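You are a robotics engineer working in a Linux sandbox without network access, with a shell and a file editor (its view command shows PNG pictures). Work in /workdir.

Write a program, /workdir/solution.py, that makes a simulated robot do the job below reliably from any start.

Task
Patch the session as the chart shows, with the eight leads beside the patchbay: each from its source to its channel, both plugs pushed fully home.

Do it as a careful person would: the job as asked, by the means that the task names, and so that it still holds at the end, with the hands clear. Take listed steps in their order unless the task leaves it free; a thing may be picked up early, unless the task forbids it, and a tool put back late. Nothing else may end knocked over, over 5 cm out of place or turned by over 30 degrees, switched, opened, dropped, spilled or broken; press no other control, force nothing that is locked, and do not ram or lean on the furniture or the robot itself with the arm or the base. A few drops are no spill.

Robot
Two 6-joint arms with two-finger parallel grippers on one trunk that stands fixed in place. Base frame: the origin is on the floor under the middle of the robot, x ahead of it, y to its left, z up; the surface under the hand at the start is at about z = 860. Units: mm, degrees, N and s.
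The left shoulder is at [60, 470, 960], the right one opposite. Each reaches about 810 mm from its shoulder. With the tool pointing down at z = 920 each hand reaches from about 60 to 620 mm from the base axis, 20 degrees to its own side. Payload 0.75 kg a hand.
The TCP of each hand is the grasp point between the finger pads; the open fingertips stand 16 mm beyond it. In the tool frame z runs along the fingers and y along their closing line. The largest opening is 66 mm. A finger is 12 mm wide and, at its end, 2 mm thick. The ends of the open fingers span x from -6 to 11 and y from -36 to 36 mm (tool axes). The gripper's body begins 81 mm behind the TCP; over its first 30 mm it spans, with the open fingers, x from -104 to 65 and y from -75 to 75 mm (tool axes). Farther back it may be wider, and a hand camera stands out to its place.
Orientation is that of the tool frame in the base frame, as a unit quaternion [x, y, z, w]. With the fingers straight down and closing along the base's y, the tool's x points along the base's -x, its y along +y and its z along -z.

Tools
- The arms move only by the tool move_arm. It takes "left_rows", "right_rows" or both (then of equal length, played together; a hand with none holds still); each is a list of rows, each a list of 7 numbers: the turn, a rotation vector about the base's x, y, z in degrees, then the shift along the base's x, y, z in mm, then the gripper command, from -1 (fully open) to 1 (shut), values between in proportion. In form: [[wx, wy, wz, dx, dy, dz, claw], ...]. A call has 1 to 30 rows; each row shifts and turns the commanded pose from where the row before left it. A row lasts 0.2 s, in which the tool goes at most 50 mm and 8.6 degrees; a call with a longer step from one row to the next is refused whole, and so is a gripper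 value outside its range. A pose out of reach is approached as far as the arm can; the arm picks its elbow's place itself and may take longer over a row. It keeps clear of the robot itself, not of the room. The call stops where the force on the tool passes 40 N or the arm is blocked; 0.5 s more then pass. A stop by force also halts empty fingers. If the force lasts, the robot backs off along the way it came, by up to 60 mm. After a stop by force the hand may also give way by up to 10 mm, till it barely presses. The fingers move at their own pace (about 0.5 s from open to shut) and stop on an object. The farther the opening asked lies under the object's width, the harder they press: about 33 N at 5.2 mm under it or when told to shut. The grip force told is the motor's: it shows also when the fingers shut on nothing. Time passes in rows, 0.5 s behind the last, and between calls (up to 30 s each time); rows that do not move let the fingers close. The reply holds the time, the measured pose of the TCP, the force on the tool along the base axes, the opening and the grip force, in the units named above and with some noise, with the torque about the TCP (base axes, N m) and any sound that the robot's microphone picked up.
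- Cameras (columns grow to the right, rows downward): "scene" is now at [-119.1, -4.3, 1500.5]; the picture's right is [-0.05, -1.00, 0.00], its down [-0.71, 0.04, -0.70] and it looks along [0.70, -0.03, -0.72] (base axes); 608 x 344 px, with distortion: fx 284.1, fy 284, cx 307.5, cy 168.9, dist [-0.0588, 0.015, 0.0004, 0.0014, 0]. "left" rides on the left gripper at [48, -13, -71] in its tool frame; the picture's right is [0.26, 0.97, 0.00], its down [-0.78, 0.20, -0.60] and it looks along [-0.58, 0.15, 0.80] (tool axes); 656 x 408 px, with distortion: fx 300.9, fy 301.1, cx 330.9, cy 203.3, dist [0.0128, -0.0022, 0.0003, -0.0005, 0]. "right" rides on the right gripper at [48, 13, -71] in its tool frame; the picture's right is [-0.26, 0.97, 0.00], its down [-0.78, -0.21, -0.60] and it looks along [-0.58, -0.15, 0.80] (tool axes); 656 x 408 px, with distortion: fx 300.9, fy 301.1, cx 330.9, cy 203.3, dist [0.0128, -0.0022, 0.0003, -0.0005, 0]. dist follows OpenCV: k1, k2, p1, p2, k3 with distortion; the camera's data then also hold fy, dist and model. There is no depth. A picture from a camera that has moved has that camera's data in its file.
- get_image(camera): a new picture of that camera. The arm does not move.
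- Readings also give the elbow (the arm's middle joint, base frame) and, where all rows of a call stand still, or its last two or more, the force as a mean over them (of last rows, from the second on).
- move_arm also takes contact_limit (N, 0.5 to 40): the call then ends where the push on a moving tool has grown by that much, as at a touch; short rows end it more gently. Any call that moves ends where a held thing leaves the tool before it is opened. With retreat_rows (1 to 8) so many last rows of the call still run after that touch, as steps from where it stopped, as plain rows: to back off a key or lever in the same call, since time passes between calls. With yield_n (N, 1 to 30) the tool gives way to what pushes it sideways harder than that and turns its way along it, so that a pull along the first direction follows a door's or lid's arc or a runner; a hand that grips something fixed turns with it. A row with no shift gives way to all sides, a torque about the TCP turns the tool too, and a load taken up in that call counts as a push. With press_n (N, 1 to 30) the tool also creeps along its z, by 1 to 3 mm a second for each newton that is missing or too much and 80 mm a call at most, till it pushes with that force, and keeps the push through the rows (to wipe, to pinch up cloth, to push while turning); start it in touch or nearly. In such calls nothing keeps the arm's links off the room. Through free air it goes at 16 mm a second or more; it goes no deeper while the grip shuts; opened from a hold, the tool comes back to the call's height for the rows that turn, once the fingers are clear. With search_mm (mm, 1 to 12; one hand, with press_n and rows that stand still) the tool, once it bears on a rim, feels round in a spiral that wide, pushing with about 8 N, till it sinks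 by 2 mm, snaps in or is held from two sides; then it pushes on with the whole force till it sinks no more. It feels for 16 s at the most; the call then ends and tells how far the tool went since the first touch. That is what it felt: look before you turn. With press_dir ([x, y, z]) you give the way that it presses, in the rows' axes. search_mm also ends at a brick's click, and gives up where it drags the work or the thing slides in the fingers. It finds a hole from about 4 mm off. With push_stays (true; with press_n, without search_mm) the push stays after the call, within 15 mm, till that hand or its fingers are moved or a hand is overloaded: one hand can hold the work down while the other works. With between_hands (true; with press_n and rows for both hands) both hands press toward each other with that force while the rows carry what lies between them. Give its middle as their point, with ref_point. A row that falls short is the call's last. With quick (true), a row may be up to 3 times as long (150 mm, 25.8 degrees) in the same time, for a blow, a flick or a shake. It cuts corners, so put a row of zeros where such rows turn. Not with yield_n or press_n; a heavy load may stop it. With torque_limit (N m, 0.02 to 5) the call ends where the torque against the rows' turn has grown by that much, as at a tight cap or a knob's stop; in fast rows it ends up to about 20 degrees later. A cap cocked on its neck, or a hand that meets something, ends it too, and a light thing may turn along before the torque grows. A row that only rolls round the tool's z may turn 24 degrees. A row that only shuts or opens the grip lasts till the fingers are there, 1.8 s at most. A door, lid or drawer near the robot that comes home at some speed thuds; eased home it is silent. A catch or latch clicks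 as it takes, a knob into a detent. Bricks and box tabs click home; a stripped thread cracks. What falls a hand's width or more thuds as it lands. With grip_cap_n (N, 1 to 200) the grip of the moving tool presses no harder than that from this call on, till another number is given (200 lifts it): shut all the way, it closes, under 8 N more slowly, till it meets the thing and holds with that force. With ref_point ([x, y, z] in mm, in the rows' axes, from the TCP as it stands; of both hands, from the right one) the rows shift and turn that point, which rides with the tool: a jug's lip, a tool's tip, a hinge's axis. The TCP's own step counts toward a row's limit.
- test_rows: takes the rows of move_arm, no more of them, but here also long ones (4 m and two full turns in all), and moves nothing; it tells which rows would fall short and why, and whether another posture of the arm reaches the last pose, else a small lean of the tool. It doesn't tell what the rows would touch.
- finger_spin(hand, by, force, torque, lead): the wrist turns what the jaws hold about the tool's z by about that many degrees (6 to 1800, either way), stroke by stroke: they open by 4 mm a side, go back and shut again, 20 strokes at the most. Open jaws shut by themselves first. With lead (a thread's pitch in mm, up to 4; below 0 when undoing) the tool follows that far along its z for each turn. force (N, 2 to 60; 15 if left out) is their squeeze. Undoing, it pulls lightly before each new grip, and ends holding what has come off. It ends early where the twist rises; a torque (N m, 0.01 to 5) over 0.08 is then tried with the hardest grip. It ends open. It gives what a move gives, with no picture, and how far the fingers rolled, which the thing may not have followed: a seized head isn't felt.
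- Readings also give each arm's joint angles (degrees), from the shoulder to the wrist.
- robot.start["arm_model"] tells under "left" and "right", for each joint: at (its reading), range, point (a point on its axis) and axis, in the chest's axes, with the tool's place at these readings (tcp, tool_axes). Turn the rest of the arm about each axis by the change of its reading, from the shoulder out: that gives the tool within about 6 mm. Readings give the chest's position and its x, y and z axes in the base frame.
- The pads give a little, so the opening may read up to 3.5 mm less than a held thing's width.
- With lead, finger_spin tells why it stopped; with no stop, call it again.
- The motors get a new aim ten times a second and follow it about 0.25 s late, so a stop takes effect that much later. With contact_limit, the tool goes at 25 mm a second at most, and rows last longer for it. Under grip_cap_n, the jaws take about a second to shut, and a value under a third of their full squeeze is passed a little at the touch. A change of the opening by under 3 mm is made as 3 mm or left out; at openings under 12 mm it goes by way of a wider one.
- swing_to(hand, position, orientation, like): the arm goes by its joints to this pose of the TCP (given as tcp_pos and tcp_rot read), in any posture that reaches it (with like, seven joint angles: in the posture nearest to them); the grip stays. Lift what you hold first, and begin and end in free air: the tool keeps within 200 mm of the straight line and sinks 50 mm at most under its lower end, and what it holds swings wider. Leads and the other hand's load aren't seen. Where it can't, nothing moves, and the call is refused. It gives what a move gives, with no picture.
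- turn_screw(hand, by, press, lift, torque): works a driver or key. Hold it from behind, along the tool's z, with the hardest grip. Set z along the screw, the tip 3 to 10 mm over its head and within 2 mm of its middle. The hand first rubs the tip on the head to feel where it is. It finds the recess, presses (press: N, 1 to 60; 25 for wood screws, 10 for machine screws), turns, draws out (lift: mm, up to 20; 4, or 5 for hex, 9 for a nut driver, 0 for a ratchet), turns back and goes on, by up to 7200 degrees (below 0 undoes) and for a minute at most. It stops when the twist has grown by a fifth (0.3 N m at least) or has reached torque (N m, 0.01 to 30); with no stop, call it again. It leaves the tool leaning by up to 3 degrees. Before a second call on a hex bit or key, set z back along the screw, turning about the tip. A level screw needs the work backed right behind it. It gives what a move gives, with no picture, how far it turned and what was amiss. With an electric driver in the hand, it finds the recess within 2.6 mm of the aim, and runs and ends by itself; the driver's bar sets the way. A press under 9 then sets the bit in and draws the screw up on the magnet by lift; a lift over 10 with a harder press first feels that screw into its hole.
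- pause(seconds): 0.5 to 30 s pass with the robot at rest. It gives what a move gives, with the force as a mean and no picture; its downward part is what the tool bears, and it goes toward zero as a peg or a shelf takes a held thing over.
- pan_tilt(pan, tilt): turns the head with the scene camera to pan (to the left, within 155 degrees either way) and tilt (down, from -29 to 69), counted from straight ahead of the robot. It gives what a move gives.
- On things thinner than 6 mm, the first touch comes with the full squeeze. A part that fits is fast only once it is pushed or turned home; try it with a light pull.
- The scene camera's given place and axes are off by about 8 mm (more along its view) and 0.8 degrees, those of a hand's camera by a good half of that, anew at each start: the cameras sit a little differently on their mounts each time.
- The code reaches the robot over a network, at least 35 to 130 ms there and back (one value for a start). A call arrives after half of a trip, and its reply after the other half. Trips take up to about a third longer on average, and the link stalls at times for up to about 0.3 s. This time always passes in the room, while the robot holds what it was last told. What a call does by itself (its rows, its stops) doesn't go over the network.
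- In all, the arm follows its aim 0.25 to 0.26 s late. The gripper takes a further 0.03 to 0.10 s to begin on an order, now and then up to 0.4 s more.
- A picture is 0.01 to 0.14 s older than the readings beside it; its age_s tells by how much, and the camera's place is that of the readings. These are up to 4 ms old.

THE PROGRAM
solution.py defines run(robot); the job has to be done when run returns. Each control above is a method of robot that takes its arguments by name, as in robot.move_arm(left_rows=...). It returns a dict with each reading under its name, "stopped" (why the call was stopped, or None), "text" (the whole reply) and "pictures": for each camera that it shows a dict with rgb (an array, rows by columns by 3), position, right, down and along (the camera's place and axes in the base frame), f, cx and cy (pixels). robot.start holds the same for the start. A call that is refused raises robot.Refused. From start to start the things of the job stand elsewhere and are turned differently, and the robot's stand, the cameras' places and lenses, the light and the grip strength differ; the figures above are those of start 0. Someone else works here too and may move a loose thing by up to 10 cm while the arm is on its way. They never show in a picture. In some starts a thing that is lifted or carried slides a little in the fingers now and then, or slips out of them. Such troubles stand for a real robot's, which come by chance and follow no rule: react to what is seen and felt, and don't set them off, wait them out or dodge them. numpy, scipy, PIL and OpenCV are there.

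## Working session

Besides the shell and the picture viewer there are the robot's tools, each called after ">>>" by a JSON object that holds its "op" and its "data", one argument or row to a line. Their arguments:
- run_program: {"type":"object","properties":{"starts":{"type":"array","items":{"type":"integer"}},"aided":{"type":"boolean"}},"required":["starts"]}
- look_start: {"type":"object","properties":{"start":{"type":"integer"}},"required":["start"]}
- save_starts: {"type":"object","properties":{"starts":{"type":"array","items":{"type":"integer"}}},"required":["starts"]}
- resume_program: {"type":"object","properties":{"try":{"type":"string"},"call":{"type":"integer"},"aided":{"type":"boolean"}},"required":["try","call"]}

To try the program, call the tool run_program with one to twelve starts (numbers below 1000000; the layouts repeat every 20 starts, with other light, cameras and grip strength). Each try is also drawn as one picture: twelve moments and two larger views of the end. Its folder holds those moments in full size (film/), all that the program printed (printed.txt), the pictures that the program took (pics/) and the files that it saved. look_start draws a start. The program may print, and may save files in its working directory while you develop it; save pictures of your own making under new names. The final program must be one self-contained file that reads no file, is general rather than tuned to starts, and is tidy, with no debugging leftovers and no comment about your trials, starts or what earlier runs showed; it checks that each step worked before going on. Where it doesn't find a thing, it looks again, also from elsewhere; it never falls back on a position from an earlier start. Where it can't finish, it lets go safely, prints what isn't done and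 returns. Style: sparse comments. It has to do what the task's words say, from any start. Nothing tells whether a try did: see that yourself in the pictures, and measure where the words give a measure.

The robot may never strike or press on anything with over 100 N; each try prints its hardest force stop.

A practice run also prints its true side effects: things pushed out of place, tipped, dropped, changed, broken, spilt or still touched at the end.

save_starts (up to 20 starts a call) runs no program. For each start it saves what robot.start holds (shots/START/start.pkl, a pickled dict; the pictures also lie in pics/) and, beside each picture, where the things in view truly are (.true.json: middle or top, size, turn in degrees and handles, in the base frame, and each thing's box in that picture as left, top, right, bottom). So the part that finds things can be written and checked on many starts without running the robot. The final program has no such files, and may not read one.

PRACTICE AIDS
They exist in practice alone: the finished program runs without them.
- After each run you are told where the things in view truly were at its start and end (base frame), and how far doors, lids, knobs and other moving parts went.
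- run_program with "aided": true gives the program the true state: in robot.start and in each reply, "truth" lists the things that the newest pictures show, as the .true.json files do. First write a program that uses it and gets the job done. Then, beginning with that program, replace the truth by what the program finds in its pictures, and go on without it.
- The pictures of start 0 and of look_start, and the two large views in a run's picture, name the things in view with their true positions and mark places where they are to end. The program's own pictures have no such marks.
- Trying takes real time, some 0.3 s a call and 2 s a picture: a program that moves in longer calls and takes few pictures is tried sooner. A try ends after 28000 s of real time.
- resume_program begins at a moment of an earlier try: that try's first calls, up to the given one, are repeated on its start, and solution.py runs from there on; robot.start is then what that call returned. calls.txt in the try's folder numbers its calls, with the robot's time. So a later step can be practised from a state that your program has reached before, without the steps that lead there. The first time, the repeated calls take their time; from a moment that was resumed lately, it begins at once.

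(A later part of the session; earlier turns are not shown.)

```bash
cd /workdir && cat src/p5_job.py src/p6_job.py
```

```text
CHART = {"red": (1, 3), "blue": (2, 1), "yellow": (3, 5), "green": (4, 2),
         "orange": (5, 7), "white": (6, 4), "purple": (7, 8), "pink": (8, 6)}
JACKS = list(product(("source", "channel"), range(1, 9)))
PAD = np.array([5.5, 0.0, 9.0])
GRIP_ANGLE, PARKED_DEPTH, HOME_DEPTH = 28.0, 17.0, TIP - COLLAR
SURE = 0.43


def gripped(angle, middle=np.array([4.0, 0.0, 10.0])):
    return Plug(middle, np.array([np.sin(np.radians(angle)), 0.0, np.cos(np.radians(angle))]))


def poised(held, bearing, tip):
    """The tool's pose that holds a plug upright with its tip at a point."""
    axes = upright(bearing, hand_angle(held))
    return tip - axes @ tip_of(held), axes


def hand_points(gap):
    """Points on the fingers, the camera and the body of the gripper, in the tool's frame."""
    finger = ((16, 0, 11, 2), (4, -5, 15, 5), (-8, -8, 18, 8), (-20, -10, 22, 11), (-32, -12, 26, 14),
              (-45, -15, 30, 16), (-63, -20, 28, 22))
    points = [(x, k * (gap / 2 + out * share), z)
              for z, back, front, out in finger for x in (back, front) for k in (-1, 1) for share in (0, 1)]
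    points += [(x, y, z) for x, z in ((45, -60), (55, -59), (64, -58), (71, -67), (78, -77)) for y in range(-33, 34, 11)]
    points += product((-35, 35), (-42 - gap / 2, 42 + gap / 2), (-81,))
    points += product((-104, -70), (-25, 25), (-105, -135))
    return np.array(points + list(product((-45, 45), (-45, 45), (-200,))), float)


def outside_rod(points, first, last, radius):
    share = np.clip((points - first) @ (last - first) / np.sum((last - first) ** 2), 0, 1)
    return np.linalg.norm(points - first - share[..., None] * (last - first), axis=-1) - radius


def outside_fixtures(points):
    """Distance from the patchbay's sides, the chart behind it and the things at the back; floors may be touched."""
    x, y, z = np.moveaxis(points, -1, 0)
    bay = np.max([np.abs(x) - BAY_HALF[0], np.abs(y) - BAY_HALF[1], np.where(z > -1.5, z + 8, z)], 0)
    chart = np.max([0.3 * (z + BAY_HEIGHT) - 0.95 * (x - 85), y - 250, -200 - y, z - 250], 0)
    return np.min([bay, chart, np.maximum(200 - x, z - 45), z + BAY_HEIGHT + 10], 0)


def goals_of(colour):
    return list(zip(("source", "channel"), CHART[colour]))


def route(colour, side, seated, reach):
    """The cheapest way for a lead that lies on one side: its cost and, plug by plug, the first jack and the goal.

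    A plug that one hand can't bring to its goal is stood loosely in a free jack, from where it is taken on.
    The first plug stays near its own side, so that the second isn't dragged onto the panel."""
    standing, goals = [key for key in seated if seated[key] == colour], goals_of(colour)
    free = [key for key in JACKS if key not in seated and side in reach[key]]
    spots = {key: jack(*key) for key in JACKS}
    crowd = {key: sum(abs(key[1] - other[1]) + (key[0] != other[0]) <= 1 for other in seated) for key in JACKS}

    def stops(index, goal):
        options = []
        for key in standing[index:index + 1] or free:
            drag = np.interp(side * spots[key][1], (-133, 57, 133), (4.3, 0.1, 0)) if index == 0 else 0
            if key == goal:
                options.append((drag, key))
            elif key not in goals and reach[key] & reach[goal]:
                way = abs(spots[key][1] - spots[goal][1]) / 400
                options.append((drag + 1.5 + way + 0.25 * crowd[key] + 0.3 * (key[0] == "source"), key))
        return sorted(options)[:2]

    return min(((cost + more + 8 * (first == second), [(first, one), (second, other)])
                for one, other in (goals, goals[::-1]) for cost, first in stops(0, one) for more, second in stops(1, other)),
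               default=(50, None))


def working_order(places, reach):
    """The order of the leads, given by their distances to the left: inner ones first, unless free jacks would run out."""
    @lru_cache(None)
    def best(left):
        seated = {key: colour for colour in places if colour not in left for key in goals_of(colour)}
        options = []
        for colour in left:
            between = sum(0 < places[other] / places[colour] < 1 for other in left)
            cost, rest = best(tuple(other for other in left if other != colour))
            options.append((cost + 4 * between + route(colour, np.sign(places[colour]), seated, reach)[0], (colour,) + rest))
        return min(options, default=(0, ()))

    return best(tuple(places))[1]


class Job:
    def __init__(self, robot):
        self.robot = robot
        self.hands = {1: Hand(robot, "left"), -1: Hand(robot, "right")}
        self.loose = {colour: [] for colour in CHART}
        self.seated, self.home, self.reach, self.working = {}, set(), {}, None

    def clearance(self, place, axes, gap, but=None):
        """Distance of the hand from what it could hit, for one pose or many."""
        points = place[..., None, :] + hand_points(gap) @ np.swapaxes(axes, -1, -2)
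        rods = [(jack(*key), jack(*key) + UP * (height + 13 * (key not in self.home)), radius)
                for key in self.seated if key is not but for height, radius in ((28, RADIUS), (42, 4))]
        for plug in sum(self.loose.values(), []):
            if plug is not but and np.linalg.norm(place - plug.middle, axis=-1).min() < 120:
                rods += [(plug.middle - 10 * plug.axis, plug.middle + 15 * plug.axis, RADIUS), (plug.middle, tip_of(plug), 2)]
        return np.min([outside_fixtures(points)] + [outside_rod(points, *rod) for rod in rods], 0).min(-1)

    def set_out(self):
        for hand in self.hands.values():
            hand.go((hand.shoulder() + about_z(-15 * hand.side) @ [210, 0, 150], upright(180)), gap=OPEN)
        origin, yaw, quality = find_bay(View(self.robot.get_image(camera="scene")["pictures"]["scene"]), 910)
        note("log", "bay", origin, yaw, quality)  #DEV
        for hand in self.hands.values():
            hand.expect_bay(origin, yaw)
            views = [hand.snap()]
            hand.go(hand.within_reach(np.array([-30, hand.side * 300, 130]), upright(180, -15)))
            views.append(hand.snap())
            shift = mount_shift([view.at(hand.mount.place, hand.mount.axes) for view in views], hand.gap)
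            note("log", "mount", shift)  #DEV
            hand.mount_shift = shift
            hand.go(hand.within_reach(np.array([-20, hand.side * 160, 120]), upright(hand.side * 80, -10)))
            hand.white = hand.white + white_of(hand.look(anew=True))
            for distance in (275, 430):
                self.survey(hand, np.array([10, hand.side * distance, -43]), CHART)
        self.reach = {key: {side for side, hand in self.hands.items() if self.stance(hand, key, gripped(GRIP_ANGLE - 2), (0,)) is not None}
                      for key in JACKS}

    def use(self, hand):
        """Takes the other hand out of the way."""
        other = self.hands[-hand.side]
        if other.side * other.pose()[0][1] < 290:
            self.rest(other)
        return hand

    def rest(self, hand):
        hand.go(hand.within_reach(np.array([-50, hand.side * 350, 170]), upright(hand.side * 140)), pace=48)

    def survey(self, hand, spot, colours, bearing=180):
        options = []
        for swing, lean in product(range(-120, 121, 30), (-15, 5)):
            axes = upright(bearing + swing, lean)
            place = spot - axes @ [-24, 0, 150]
            options.append((abs(swing) / 30 + (lean > 0) + max(25 - self.clearance(place, axes, OPEN), 0), place, axes))
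        for _, place, axes in sorted(options, key=lambda option: option[0]):
            if hand.joints_for(place, axes) is not None:
                hand.go((place, axes), gap=OPEN, pace=48)
                return self.sight(hand.look(), colours, spot, 170)
        return []

    def sight(self, view, colours, around, within):
        """Notes the loose plugs that a view shows, and returns them."""
        seen = []
        for colour in colours:
            fresh = [plug for plug in loose_plugs(view, colour, around, within) if plug.quality > SURE
                     and all(outside_rod(plug.middle, jack(*key), jack(*key) + UP * TIP, 10) > 0 for key in self.seated)]
            note("plugs", view, colour, fresh)  #DEV
            old = [plug for plug in self.loose[colour]
                   if all(np.linalg.norm(plug.middle - new.middle) > 18 for new in fresh)]
            self.loose[colour] = (fresh + old)[:2 - len(self.standing(colour))]
            seen += [plug for plug in self.loose[colour] if any(plug is new for new in fresh)]
        return seen

    def standing(self, colour):
        return [key for key in self.seated if self.seated[key] == colour]

    def nearest_hand(self, spot):
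        return min(self.hands.values(), key=lambda hand: np.linalg.norm(hand.shoulder() - spot) - hand.side * spot[1])

    def find(self, colour):
        """A loose plug of this lead. Where the lead has been handled, it is looked for anew."""
        known, standing = self.loose[colour], self.standing(colour)
        if len(known) == 2:
            return min(known, key=lambda plug: abs(plug.middle[1]))
        guess = known[0].middle if known else np.array([0, 280 * np.sign(self.sides[colour]), -43])
        spots = [np.array([x, y, 7 + floor_at([x, y])]) for x in (-70, 20, 110) for y in range(-500, 501, 125) if x < 100 or abs(y) > 200]
        if standing:
            anchor = jack(*standing[0])
            away = (guess - anchor) * [1, 1, 0]
            guess = guess - unit(away) * max(np.linalg.norm(away) - 250, 0)
            spots = [spot for spot in spots if np.linalg.norm((spot - anchor)[:2]) < 380]
        for spot in [guess] + sorted(spots, key=lambda spot: np.linalg.norm(spot - guess)):
            hand = self.use(self.nearest_hand(spot))
            seen = self.survey(hand, spot, [colour], hand.side * 120)
            if seen:
                return seen[0]
        raise Trouble("a plug can't be found")

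    def grasp(self, hand, plug):
        """The tool's pose and opening for a loose plug, chosen to keep clear of what is around it."""
        level, options = unit(np.cross(plug.axis + 1e-3 * EX, UP)), []
        level = unit(np.cross(np.cross(plug.axis, level), plug.axis))
        for angle, roll, skew in product((28, 40, 55, 70, 80, 90, 100, 110), range(-180, 180, 10), (0, -12, 12)):
            axes = tool_axes(plug.axis, turn(plug.axis * np.radians(roll)) @ level, angle)
            slant = np.degrees(np.arccos(np.clip(-axes[2, 2], -1, 1)))
            if slant < 50:
                cost = 0.02 * abs(angle - 28) + (slant / 20) ** 2 + 4 * abs(axes[2, 1]) + 0.2 * abs(skew)
                options.append((cost, axes @ about_z(skew)))
        costs, axes = (np.array(part) for part in zip(*options))
        choices = []
        for gap in (30, 22):
            corners = plug.middle + (hand_points(gap)[:8] - PAD) @ axes.swapaxes(1, 2)
            short = np.clip((floor_at(corners) - corners[..., 2]).max(1), 0, None) / -axes[:, 2, 2]
            places = plug.middle - axes @ PAD - axes[..., 2] * short[:, None]
            room = np.min([self.clearance(places - axes[..., 2] * back, axes, gap, plug) for back in (0, 20, 55)], 0)
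            total = costs + 0.3 * (30 - gap) + np.clip(9 - room, 0, None) + 0.5 * short + 3 * np.clip(short - 4, 0, None)
            choices += zip(total, room, places, axes, [gap] * len(axes))
        for cost, room, place, axes, gap in sorted(choices, key=lambda choice: choice[0])[:300]:
            if all(hand.joints_for(place - axes[:, 2] * back, axes) is not None for back in (0, 30)):
                note("log", "grasp", cost, room, gap, np.degrees(np.arccos([axes[:, 2] @ plug.axis, -axes[2, 2]])))  #DEV
                return place, axes, gap
        raise Trouble("a plug is out of reach")

    def pick(self, hand, colour, plug):
        place, axes, gap = self.grasp(hand, plug)
        hover = place - axes[:, 2] * 55 + axes[:, 0] * 20 * (axes[:, 0] @ plug.axis) ** 2
        hand.go(hand.within_reach(np.r_[hover[:2], max(hover[2] + 50, 100)], axes), hand.within_reach(hover, axes), gap=44)
        seen = self.sight(hand.look(), [colour], plug.middle, 60)
        if not seen:
            self.loose[colour] = [other for other in self.loose[colour] if other is not plug]
            raise Trouble("a plug is not where it was")
        plug = min(seen, key=lambda other: np.linalg.norm(other.middle - plug.middle))
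        place, axes, gap = self.grasp(hand, plug)
        hand.go((place - axes[:, 2] * 30, axes), (place - axes[:, 2] * 25, axes), (place - UP * 1, axes), gap=gap, pace=14)
        self.loose[colour] = [other for other in self.loose[colour] if other is not plug]
        self.take_up(hand, colour, plug, 45)

    def take_up(self, hand, colour, plug, height):
        place, axes = hand.pose()
        note("log", "picked at", axes.T @ (plug.middle - place))  #DEV
        hand.grip(0)
        if not hand.holds():
            raise Trouble("the fingers missed the plug")
        hand.held = Plug(axes.T @ (plug.middle - place) * [1, 0, 1], unit(axes.T @ plug.axis * [1, 0, 1]))
        hand.go(hand.within_reach(place + UP * 20, axes), hand.within_reach(np.r_[place[:2], max(place[2] + 40, height)], axes), touching=True, pace=25)
        self.inspect(hand, colour, 4, 8)

    def inspect(self, hand, colour, slide, swing):
        """Measures anew how the plug sits in the fingers."""
        if not hand.holds():
            raise Trouble("the plug has slipped out")
        view = hand.look().within(*hand.pose())
        held = held_plug(view, colour, hand.held, slide, swing)
        note("held", hand, view, colour, held)  #DEV
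        hand.held = held

    def straighten(self, hand, colour, near):
        """Brings the plug near the line of the fingers: it is laid on the panel's front edge and the hand rocks back."""
        held, options = hand.held, []
        leans = np.linspace(np.clip(90 - hand_angle(held), -20, 75), 90 - GRIP_ANGLE + 2, 5)
        for k in range(-3, 4):
            spot = np.array([-57, k * PITCH, RADIUS - 2])
            crowd = sum(("channel", n) in self.seated for n in (4 - k, 5 - k))
            poses = [(spot - upright(0, -lean) @ held.middle, upright(0, -lean)) for lean in leans]
            options.append((crowd + abs(spot[1] - near) / 60, poses))
        for _, poses in sorted(options, key=lambda option: option[0]):
            place, axes = poses[0]
            if all(hand.joints_for(*pose) is not None for pose in poses + [(place + UP * 60, axes)]):
                break
        else:
            raise Trouble("the panel is out of reach")
        hand.go((place + UP * 60, axes), (place + UP * 14, axes))
        hand.go(poses[0], poses[0], *poses, push=4, pace=10, grip_cap_n=12)
        place, axes = poses[-1]
        hand.go((place + UP * 8, axes), (place + UP * 50, axes), touching=True, pace=25, grip_cap_n=200)
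        hand.held = gripped(GRIP_ANGLE, held.middle)

    def stance(self, hand, key, held, swings=range(-60, 61, 10)):
        """The bearing from which the hand holds a plug upright in a jack, clear of the plugs around it, or None."""
        options, target = [], jack(*key)
        for swing in swings:
            bearing = hand.inward(target) + swing
            room = self.clearance(*poised(held, bearing, target - UP * HOME_DEPTH), 24, key)
            options.append((0.05 * abs(swing) + max(0.0, 8 - room), bearing))
        for _, bearing in sorted(options):
            if all(hand.joints_for(*poised(held, bearing, target + UP * z)) is not None for z in (25, -36)):
                return bearing
        return None

    def insert(self, hand, colour, key, height):
        target, bearing = jack(*key), self.stance(hand, key, hand.held)
        if bearing is None:
            self.reach[key] = self.reach[key] - {hand.side}
            raise Trouble("a jack is out of reach")

        def at(z):
            return poised(hand.held, bearing, target + UP * z)

        here = hand.tip()
        climb = [hand.within_reach(*poised(hand.held, bearing, np.r_[(2 * here[:2] + target[:2]) / 3, height]))]
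        hand.go(*climb, hand.within_reach(*at(height)), hand.within_reach(*at(24)))
        self.inspect(hand, colour, 3, 6)
        if not 15 < hand_angle(hand.held) < 42:
            raise Trouble("the plug sits askew in the fingers")
        hand.go(at(9), pace=10)
        for _ in range(8):
            hand.look()
            off = hand.tip() - target
            note("tip", hand, colour, key)  #DEV
            if off[2] < -4:
                break
            if off[2] > 6 or np.linalg.norm(off[:2]) > 1.6:
                hand.go(at(3.5), pace=10, touching=off[2] < 1)
            else:
                hand.go(at(-9), pace=7)
        else:
            raise Trouble("the plug doesn't enter")
        hand.heard = ""
        hand.go(at(-PARKED_DEPTH), pace=5, push=7, touching=True)
        hand.look()
        note("tip", hand, colour, key)  #DEV
        home = key in goals_of(colour) and self.press(hand, colour, key, at)
        hand.go(at(hand.tip()[2] - target[2]), touching=True)
        self.seated[key] = colour
        if home:
            self.home.add(key)
        self.let_go(hand)

    def press(self, hand, colour, key, at):
        """Pushes the plug home, harder each time; tells whether it got there."""
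        push = 18
        for force in (27, 31, 34, 36, 37):
            depth = min(NUT_TOP - hand.tip()[2] + 7, HOME_DEPTH + 2)
            hand.go(at(-depth + 4), at(-depth), pace=10, push=push, touching=True)
            hand.look()
            note("tip", hand, colour, key)  #DEV
            if "snap" in hand.heard:
                return True
            push += np.clip(force - np.linalg.norm(hand.force), 0, 8)
        return False

    def let_go(self, hand):
        hand.grip(28)
        hand.held = None
        place, axes = hand.pose()
        back = place - axes[:, 2] * 55
        hand.go((place - axes[:, 2] * 20, axes), hand.within_reach(back, axes), hand.within_reach(np.r_[back[:2], 140], axes))

    def pull(self, hand, colour, key):
        """Takes a plug out of the jack in which it stands."""
        held, target = gripped(GRIP_ANGLE + 2, PAD), jack(*key)
        bearing = self.stance(hand, key, held)
        place, axes = poised(held, bearing, target - UP * PARKED_DEPTH)
        hover = place - axes[:, 2] * 45
        hand.go(hand.within_reach(np.r_[hover[:2], 150], axes), hand.within_reach(hover, axes), gap=32, pace=48)
        view = hand.look()
        plug = standing_plug(view, colour, target)
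        note("plugs", view, colour, [plug])  #DEV
        if plug.quality < 0.2:
            del self.seated[key]
            raise Trouble("a plug has left its jack")
        place = plug.middle - axes @ PAD
        hand.go((place - axes[:, 2] * 22, axes), (place, axes), pace=14)
        del self.seated[key]
        self.take_up(hand, colour, plug, 0)

    def advance(self, colour):
        """Moves one plug of the lead a stage on."""
        standing = self.standing(colour)
        hand = next((hand for hand in self.hands.values() if hand.held), None)
        if hand is None and len(standing) < 2:
            plug = self.find(colour)
            hand = self.use(self.nearest_hand(plug.middle))
            way = route(colour, hand.side, self.seated, self.reach)[1]
            if way is None or way[len(standing)][0] in self.seated:
                hand = None
            else:
                self.pick(hand, colour, plug)
        if hand is None:
            key, goal = min(((key, goal) for key in standing for goal in goals_of(colour)
                             if key not in self.home and (goal == key or goal not in self.seated) and self.reach[key] & self.reach[goal]),
                            key=lambda move: (len(self.reach[move[0]] & self.reach[move[1]]), np.linalg.norm(jack(*move[0]) - jack(*move[1]))))
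            hand = self.use(min((self.hands[side] for side in self.reach[key] & self.reach[goal]),
                                key=lambda hand: np.linalg.norm(hand.shoulder() - jack(*goal))))
            self.pull(hand, colour, key)
            return self.insert(hand, colour, goal, 90)
        way = route(colour, hand.side, self.seated, self.reach)[1]
        note("log", "route", way)  #DEV
        key = way[len(standing)][0]
        if not 18 < hand_angle(hand.held) < 38:
            self.straighten(hand, colour, jack(*standing[0])[1] + hand.side * 80 if standing else hand.side * 114)
        self.insert(hand, colour, key, 90 if standing else 60)

    def recover(self):
        for hand in self.hands.values():
            if not hand.holds():
                hand.held = None
            place, axes = hand.pose()
            if place[2] < 100:
                hand.go(hand.within_reach(np.r_[place[:2], max(place[2] + 35, 95)], axes), gap=None if hand.held else 30)

    def patch(self, colour):
        for _ in range(10):
            if self.home.issuperset(goals_of(colour)):
                return
            try:
                self.advance(colour)
            except Trouble as trouble:
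                note("log", "TROUBLE", trouble)  #DEV
                self.recover()
            note("point", colour, self.seated, self.home)  #DEV

    def plan(self):
        self.sides = {colour: np.mean([plug.middle[1] for plug in plugs]) for colour, plugs in self.loose.items() if plugs}
        self.order = working_order(self.sides, self.reach)
        note("log", "order", self.order, self.reach)  #DEV
```

```bash
cd /workdir && cat d_tail.py e.py mk.py dev.py mg.py && cat src_old/p5_job.py
```

```text
import os, pickle, time, traceback
np.set_printoptions(precision=1, suppress=True, linewidth=220)
class Dev:
    troubles=0; most=99; log=None; calls=[]; n=0; robot=None; recs=[]; last=None; truth=None; job=None; clock=0; t0=time.time()
def dlog(*a):
    if Dev.log is None: Dev.log=open('log.txt','w'); os.makedirs('im',exist_ok=True)
    print(f'[{Dev.n} {Dev.clock:.0f}]',*[round(float(x),2) if isinstance(x,float) else x for x in a],file=Dev.log,flush=True)
class Spy:
    def __init__(s,robot): s._r=robot; s.start=robot.start; s.Refused=robot.Refused
    def __getattr__(s,k):
        f=getattr(s._r,k)
        def call(**kw):
            r=f(**kw); Dev.n+=1; Dev.clock=r.get('clock',Dev.clock)
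            Dev.calls.append((Dev.n,k,kw,{a:b for a,b in r.items() if a not in('pictures','text')}))
            if k=='get_image':
                c=kw['camera']; p=r['pictures'][c]; Dev.last=f'im/{Dev.n:04d}_{c[0]}.png'
                cv2.imwrite(Dev.last,p['rgb'][...,::-1]); T=r.get('truth'); Dev.truth=T['things'] if isinstance(T,dict) else T
            elif k=='move_arm':
                h='left' if 'left_rows' in kw else 'right'
                dlog('mv',h[0],len(kw[h+'_rows']),{a:b for a,b in kw.items() if 'rows' not in a and a!='press_dir'} or '',np.array(r[h+'_tcp_pos']),'F',np.array(r[h+'_contact_force']),'gap',r[h+'_finger_gap'],r[h+'_grip_force'],r['stopped'] or '',r.get('heard') or '',r.get(f'the {h} tool went since the first touch') or '')
            return r
        return call
def rec(kind,view,**kw):
    Dev.recs.append(dict(kind=kind,file=Dev.last,pic={k:v for k,v in view.picture.items() if k!='rgb'},place=view.place,axes=view.axes,white=Dev.job.hands[1 if Dev.last[-5]=='l' else -1].white,truth=Dev.truth,**kw))
def note(kind,*a):
    if kind=='log':
        dlog(*a)
        if a[0]=='TROUBLE':
            Dev.troubles+=1
            if Dev.troubles>=Dev.most: raise RuntimeError('enough troubles')
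    elif kind=='path':
        h,path=a
        if Dev.job:
            c=[Dev.job.clearance(*h.pose(q),h.gap) for q in path]
            if min(c)<3: dlog('   tight',np.array(c).round())
    elif kind=='look':
        h,prior,view,reach,fit=a
        if fit: dlog('   look',h.name[0],h.pose()[0],'marks',fit[2:],'reach',reach,'moved',view.place-prior.place)
        rec('look',view,pose=h.pose(),hand=h.name,prior=(prior.place,prior.axes),seated=dict(Dev.job.seated))
    elif kind=='plugs':
        view,c,P=a
        if P: dlog('   plugs',c,[(p.middle.round(),round(heading(p.axis)),round(np.degrees(np.arcsin(p.axis[2]))),round(float(p.quality),2)) for p in P])
    elif kind=='held':
        h,view,c,p=a; place,axes=h.pose()
        dlog('   held',p.middle,'angle',hand_angle(p),'side',float(np.degrees(p.axis[1])),'q',float(p.quality),'tip',place+axes@(p.middle+p.axis*TIP),[(t['centre'],t['tilt']) for t in Dev.truth or [] if t['name']==c+' patch plug'])
        rec('held',view,colour=c,pose=(place,axes),plug=tuple(p),hand=h.name)
    elif kind=='tip':
        h,c,key=a; p,A=h.pose(); o,F,_=h.frame(); T=[t for t in Dev.truth or [] if t['name']==c+' patch plug']
        t=min(T,key=lambda t:np.linalg.norm(t['centre']-(o+F@p))) if T else None
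        dlog('T',key,'tip',h.tip()-jack(*key),'lean',np.degrees((A@h.held.axis)[:2]),t and (t['centre'],t['tilt']))
    elif kind=='point':
        job=Dev.job; state=dict(job.__dict__,robot=None,hands={k:dict(h.__dict__,robot=None,chain=None,mount=(h.mount.place,h.mount.axes)) for k,h in job.hands.items()})
        def plain(x):
            if isinstance(x,Plug): return ('Plug',)+tuple(x)
            if isinstance(x,dict): return {k:plain(v) for k,v in x.items()}
            if isinstance(x,list): return [plain(v) for v in x]
            return x
        pickle.dump((Dev.n,plain(state)),open(f'ck_{Dev.n:04d}.pkl','wb')); dlog('== point',*a); pickle.dump(Dev.recs,open('recs.pkl','wb'))
def dev_job(robot,resume=None):
    spy=Spy(robot)
    if resume:
        folder=resume.rsplit('/',1)[0]
        spy.start=pickle.load(open(f'/workdir/runs/{folder}/start.pkl','rb'))
    pickle.dump(dict(spy.start),open('start.pkl','wb'))
    job=Dev.job=Job(spy)
    if resume:
        def full(x):
            if isinstance(x,tuple) and x and isinstance(x[0],str) and x[0]=='Plug': return Plug(*x[1:])
            if isinstance(x,dict): return {k:full(v) for k,v in x.items()}
            if isinstance(x,list): return [full(v) for v in x]
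            return x
        Dev.n,state=pickle.load(open(f'/workdir/runs/{resume}.pkl','rb')); state=full(state)
        for k,h in job.hands.items(): h.__dict__.update({a:b for a,b in state['hands'][k].items() if a not in('robot','chain','mount')})
        job.__dict__.update({a:b for a,b in state.items() if a not in('robot','hands')})
    return job
def dev_run(robot,f,resume=None):
    try: f(dev_job(robot,resume))
    except Exception: dlog(traceback.format_exc()); print(traceback.format_exc()[-600:])
    finally: pickle.dump(Dev.recs,open('recs.pkl','wb')); pickle.dump(Dev.calls,open('calls.pkl','wb')); dlog('real',time.time()-Dev.t0)
def exp(job):
    Dev.most=3
    job.set_out(); job.plan(); note('point')
    for colour in job.order[:2]: job.patch(colour)
    print(job.seated,job.home)
def run(robot): dev_run(robot,exp)
import sys, glob
# mk.py [tail files]: with tails a development build, without the clean one
src=''.join(open(f).read() for f in sorted(glob.glob('/workdir/src/p*.py')))
if len(sys.argv)>1: src+=''.join('\n'+open(f).read() for f in ['/workdir/d_tail.py']+sys.argv[1:] if f!='dev')
else: src=''.join(l for l in src.splitlines(True) if '#DEV' not in l)
open('/workdir/solution.py','w').write(src); compile(src,'solution.py','exec')
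import glob, json, pickle, time, sys
exec(''.join(open(f).read() for f in sorted(glob.glob('/workdir/src/p*.py'))))
def note(*a): pass
np.set_printoptions(precision=2, suppress=True, linewidth=200)
def load(png):
    j=json.load(open(png[:-4]+'.json')); j['rgb']=cv2.imread(png)[...,::-1].copy(); return j
def start(s): return pickle.load(open(f'/workdir/shots/{s}/start.pkl','rb'))
def logpics(run):
    out=[]
    for e in pickle.load(open(f'/workdir/runs/{run}/log.pkl','rb')):
        if 'img' in e:
            e['pic']['rgb']=cv2.imread(f'/workdir/runs/{run}/'+e['img'])[...,::-1].copy(); out.append(e)
    return out
def tile(ims,cols,path='v/a.png'):
    H=max(i.shape[0] for i in ims); W=max(i.shape[1] for i in ims)
    ims=[np.pad(i,((0,H-i.shape[0]),(0,W-i.shape[1]),(0,0))) for i in ims]
    while len(ims)%cols: ims.append(ims[0]*0)
    cv2.imwrite(path,np.vstack([np.hstack(ims[i:i+cols]) for i in range(0,len(ims),cols)])[...,::-1])
def dot(im,u,c=(0,255,0),r=2): cv2.circle(im,(int(round(u[0]*16)),int(round(u[1]*16))),int(r*16),c,1,cv2.LINE_AA,4)
def draw_plug(im,v,m,a,k=1,c=(0,255,0),off=(0,0)):
    spots=plug_outline((m-v.place)@a>0,False)[0]; M=PlugMatcher.__new__(PlugMatcher); M.view=v
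    for u in M.pixels(np.r_[m,a][None],spots[:len(spots)//2])[0]: dot(im,(u-off+.5)*k-.5,c,0.6)
def crop_plug(v,p,text='',size=(130,170),k=2,gamma=.7):
    u=np.round(v.project(p.middle+p.axis*12)); off=u-np.array(size)//2
    im=cv2.warpAffine(v.rgb,np.array([[k,0,(-off[0]+.5)*k-.5],[0,k,(-off[1]+.5)*k-.5]]),(int(size[0]*k),int(size[1]*k)),flags=cv2.INTER_CUBIC)
    im=(255*(im/255.)**gamma).astype(np.uint8); draw_plug(im,v,p.middle,p.axis,k,off=off); cv2.putText(im,text,(2,13),0,.45,(255,255,255),1); return im
def recs(run):
    R=pickle.load(open(f'/workdir/runs/{run}/recs.pkl','rb'))
    for r in R:
        def view(r=r):
            return View(dict(r['pic'],rgb=cv2.imread(f'/workdir/runs/{run}/'+r['file'])[...,::-1].copy()),r.get('white',(.09,-.1))).at(r['place'],r['axes'])
        r['view']=view
    return R
import sys, cv2, numpy as np
# usage: mg.py out cols scale files...
out,cols,sc=sys.argv[1],int(sys.argv[2]),float(sys.argv[3])
ims=[]
for f in sys.argv[4:]:
    im=cv2.imread(f)
    c=np.zeros((408,656,3),np.uint8); 
    if im.shape[0]>408 or im.shape[1]>656:
        k=min(408/im.shape[0],656/im.shape[1]); im=cv2.resize(im,None,fx=k,fy=k,interpolation=cv2.INTER_AREA)
    c[:im.shape[0],:im.shape[1]]=im[:408,:656]
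    c=cv2.resize(c,None,fx=sc,fy=sc,interpolation=cv2.INTER_CUBIC if sc>1 else cv2.INTER_AREA)
    cv2.putText(c,f.split('/')[-1][:-4],(5,c.shape[0]-8),0,0.55,(0,255,255),2)
    ims.append(c)
while len(ims)%cols: ims.append(np.zeros_like(ims[0]))
cv2.imwrite(out,np.vstack([np.hstack(ims[i:i+cols]) for i in range(0,len(ims),cols)]))


CHART = {"red": (1, 3), "blue": (2, 1), "yellow": (3, 5), "green": (4, 2),
         "orange": (5, 7), "white": (6, 4), "purple": (7, 8), "pink": (8, 6)}
PAD = np.array([5.5, 0.0, 9.0])
SURE = 0.43


def hand_points(gap):
    """Points on the fingers, the camera and the body of the gripper, in the tool's frame."""
    finger = ((16, 0, 11, 2), (4, -5, 15, 5), (-8, -8, 18, 8), (-20, -10, 22, 11), (-32, -12, 26, 14),
              (-45, -15, 30, 16), (-63, -20, 28, 22))
    points = [(x, k * (gap / 2 + out * share), z)
              for z, back, front, out in finger for x in (back, front) for k in (-1, 1) for share in (0, 1)]
    points += [(x, y, z) for x, z in ((45, -60), (55, -59), (64, -58), (71, -67), (78, -77)) for y in range(-33, 34, 11)]
    points += product((-35, 35), (-42 - gap / 2, 42 + gap / 2), (-81,))
    points += product((-104, -70), (-25, 25), (-105, -135))
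    return np.array(points + list(product((-45, 45), (-45, 45), (-200,))), float)


def outside_rod(points, first, last, radius):
    share = np.clip((points - first) @ (last - first) / np.sum((last - first) ** 2), 0, 1)
    return np.linalg.norm(points - first - share[..., None] * (last - first), axis=-1) - radius


def outside_fixtures(points):
    """Distance from the patchbay's sides, the chart behind it and the things at the back; floors may be touched."""
    x, y, z = np.moveaxis(points, -1, 0)
    bay = np.max([np.abs(x) - BAY_HALF[0], np.abs(y) - BAY_HALF[1], np.where(z > -1.5, z + 8, z)], 0)
    chart = np.max([0.3 * (z + BAY_HEIGHT) - 0.95 * (x - 85), y - 250, -200 - y, z - 250], 0)
    return np.min([bay, chart, np.maximum(200 - x, z - 45), z + BAY_HEIGHT + 10], 0)


def tip_of(plug):
    return plug.middle + plug.axis * TIP


class Job:
    def __init__(self, robot):
        self.robot = robot
        self.hands = {1: Hand(robot, "left"), -1: Hand(robot, "right")}
        self.loose = {colour: [] for colour in CHART}
        self.seated = {}

    def clearance(self, place, axes, gap, but=None):
        """Distance of the hand from what it could hit, for one pose or many."""
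        points = place[..., None, :] + hand_points(gap) @ np.swapaxes(axes, -1, -2)
        rods = [(jack(*key), jack(*key) + UP * height, radius) for key in self.seated for height, radius in ((28, RADIUS), (42, 4))]
        for plug in sum(self.loose.values(), []):
            if plug is not but and np.linalg.norm(place - plug.middle, axis=-1).min() < 120:
                rods += [(plug.middle - 10 * plug.axis, plug.middle + 15 * plug.axis, RADIUS), (plug.middle, tip_of(plug), 2)]
        return np.min([outside_fixtures(points)] + [outside_rod(points, *rod) for rod in rods], 0).min(-1)

    def park(self, hand):
        place = hand.shoulder() + about_z(-15 * hand.side) @ [210, 0, 150]
        hand.go((place, upright(180)), gap=OPEN)

    def set_out(self):
        for hand in self.hands.values():
            self.park(hand)
        origin, yaw, quality = find_bay(View(self.robot.get_image(camera="scene")["pictures"]["scene"]), 910)
        note("log", "bay", origin, yaw, quality)  #DEV
        for hand in self.hands.values():
            hand.expect_bay(origin, yaw)
            views = [hand.snap()]
            hand.go(hand.within_reach(np.array([-30, hand.side * 300, 130]), upright(180, -15)))
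            views.append(hand.snap())
            shift = mount_shift([view.at(hand.mount.place, hand.mount.axes) for view in views], hand.gap)
            note("log", "mount", shift)  #DEV
            hand.mount_shift = shift
            hand.go(hand.within_reach(np.array([-20, hand.side * 160, 120]), upright(hand.side * 80, -10)))
            hand.white = hand.white + white_of(hand.look(anew=True))
            self.survey(hand, np.array([0, hand.side * 260, -43]), CHART)
            if hand.side == 1 and getattr(self, "one", 0): return  #DEV

    def survey(self, hand, spot, colours):
        hand.go(hand.within_reach(np.r_[spot[:2] - [25, 0], 110], upright(180, -15)), gap=OPEN)
        self.sight(hand.look(), colours, spot, 150)

    def sight(self, view, colours, around, within):
        for colour in colours:
            fresh = [plug for plug in loose_plugs(view, colour, around, within) if plug.quality > SURE
                     and all(np.linalg.norm(plug.middle - jack(*key) - UP * COLLAR) > 12 for key in self.seated)]
            note("plugs", view, colour, fresh)  #DEV
            old = [plug for plug in self.loose[colour]
                   if all(np.linalg.norm(plug.middle - new.middle) > 18 for new in fresh)]
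            self.loose[colour] = (fresh + old)[:2 - list(self.seated.values()).count(colour)]

    def grasp(self, hand, plug):
        """The tool's pose and opening for a loose plug, chosen to keep clear of what is around it."""
        level, options = unit(np.cross(plug.axis + 1e-3 * EX, UP)), []
        for angle, roll, skew in product((28, 40, 55, 70, 80, 90, 100, 110), range(-180, 180, 10), (0, -12, 12)):
            axes = tool_axes(plug.axis, turn(plug.axis * np.radians(roll)) @ unit(np.cross(np.cross(plug.axis, level), plug.axis)), angle)
            slant = np.degrees(np.arccos(np.clip(-axes[2, 2], -1, 1)))
            if slant < 50:
                cost = 0.02 * abs(angle - 28) + 0.04 * max(angle - 60, 0) + 1.5 * (angle > 45) + (slant / 25) ** 2 + 4 * abs(axes[2, 1]) + 0.2 * abs(skew)
                options.append((cost, axes @ about_z(skew)))
        costs, axes = (np.array(part) for part in zip(*options))
        choices = []
        for gap in (30, 22):
            corners = plug.middle + (hand_points(gap)[:8] - PAD) @ axes.swapaxes(1, 2)
            short = np.clip((floor_at(corners) - corners[..., 2]).max(1), 0, None) / -axes[:, 2, 2]
            places = plug.middle - axes @ PAD - axes[..., 2] * short[:, None]
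            room = np.min([self.clearance(places - axes[..., 2] * back, axes, gap, plug) for back in (0, 20, 55)], 0)
            total = costs + 0.3 * (30 - gap) + np.clip(9 - room, 0, None) + 0.5 * short + 3 * np.clip(short - 4, 0, None)
            choices += zip(total, room, places, axes, [gap] * len(axes))
        for cost, room, place, axes, gap in sorted(choices, key=lambda choice: choice[0])[:300]:
            if all(hand.joints_for(place - axes[:, 2] * back, axes) is not None for back in (0, 30)):
                note("log", "grasp", cost, room, gap, np.degrees(np.arccos([axes[:, 2] @ plug.axis, -axes[2, 2]])))  #DEV
                return place, axes, gap
        raise Trouble("a plug is out of reach")

    def pick(self, hand, colour, plug):
        place, axes, gap = self.grasp(hand, plug)
        hover = place - axes[:, 2] * 55 + axes[:, 0] * 20 * (axes[:, 0] @ plug.axis) ** 2
        hand.go(hand.within_reach(np.r_[hover[:2], max(hover[2] + 40, 80)], axes), hand.within_reach(hover, axes), gap=44)
        self.sight(hand.look(), [colour], plug.middle, 60)
        plug = min(self.loose[colour], key=lambda other: np.linalg.norm(other.middle - plug.middle))
        place, axes, gap = self.grasp(hand, plug)
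        hand.go((place - axes[:, 2] * 30, axes), (place - axes[:, 2] * 25, axes), (place - UP * 1, axes), gap=gap, pace=14)
        place, axes = hand.pose()
        note("log", "picked at", axes.T @ (plug.middle - place))  #DEV
        hand.grip(0)
        self.loose[colour] = [other for other in self.loose[colour] if other is not plug]
        if not 9.5 < hand.gap < 13.5:
            raise Trouble("the fingers missed the plug")
        held = Plug(axes.T @ (plug.middle - place) * [1, 0, 1], unit(axes.T @ plug.axis * [1, 0, 1]))
        hand.go(hand.within_reach(np.r_[place[:2], max(place[2] + 40, 45)], axes), touching=True)
        return self.in_hand(hand, colour, held, 4, 8)

    def pivot(self, hand, colour, held, angle):
        """Turns the plug toward the line of the fingers, by its tip against the patchbay's cheek."""
        out, first = hand.side * EY, hand_angle(held)
        spot, poses = out * BAY_HALF[1] - UP * 22, []
        for share in np.linspace(0, 1, 7):
            axes = upright(heading(-out), np.clip(first - 65, 0, 25) * (1 - share))
            now = np.radians(first + (angle - first) * share)
            axis = np.array([np.sin(now), 0, np.cos(now)])
            poses.append((spot - out * (2 - 3 * share) - axes @ (held.middle + axis * (TIP - 3)) + out * 2, axes))
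        place, axes = poses[0]
        hand.go((place + out * 25 + UP * 45, axes), (place + out * 22 + UP * 5, axes), (place + out * 12, axes), pace=30)
        hand.go(*poses, pace=10, grip_cap_n=10)
        place, axes = poses[-1]
        hand.go((place + out * 12, axes), (place + out * 16 + UP * 30, axes), pace=20, touching=True, grip_cap_n=200)
        return self.in_hand(hand, colour, Plug(held.middle, axis), 4, 10)

    def stance(self, hand, target, held):
        """The tool's axes that hold the plug upright over a jack, clear of the plugs around it."""
        options, tip = [], tip_of(held)
        for swing in range(-60, 61, 10):
            axes = upright(hand.inward(target) + swing, hand_angle(held))
            room = self.clearance(target - UP * 30 - axes @ tip, axes, 22)
            options.append((0.05 * abs(swing) + max(0.0, 8 - room), room, axes))
        for _, room, axes in sorted(options, key=lambda option: option[0]):
            if hand.joints_for(target + UP * 12 - axes @ tip, axes) is not None:
                note("log", "stance", room, heading(axes[:, 0]) - hand.inward(target))  #DEV
                return axes
        raise Trouble("a jack is out of reach")

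    def in_hand(self, hand, colour, held, slide, swing):
        view = hand.look().within(*hand.pose())
        held = held_plug(view, colour, held, slide, swing)
        note("held", hand, view, colour, held)  #DEV
        return held
```

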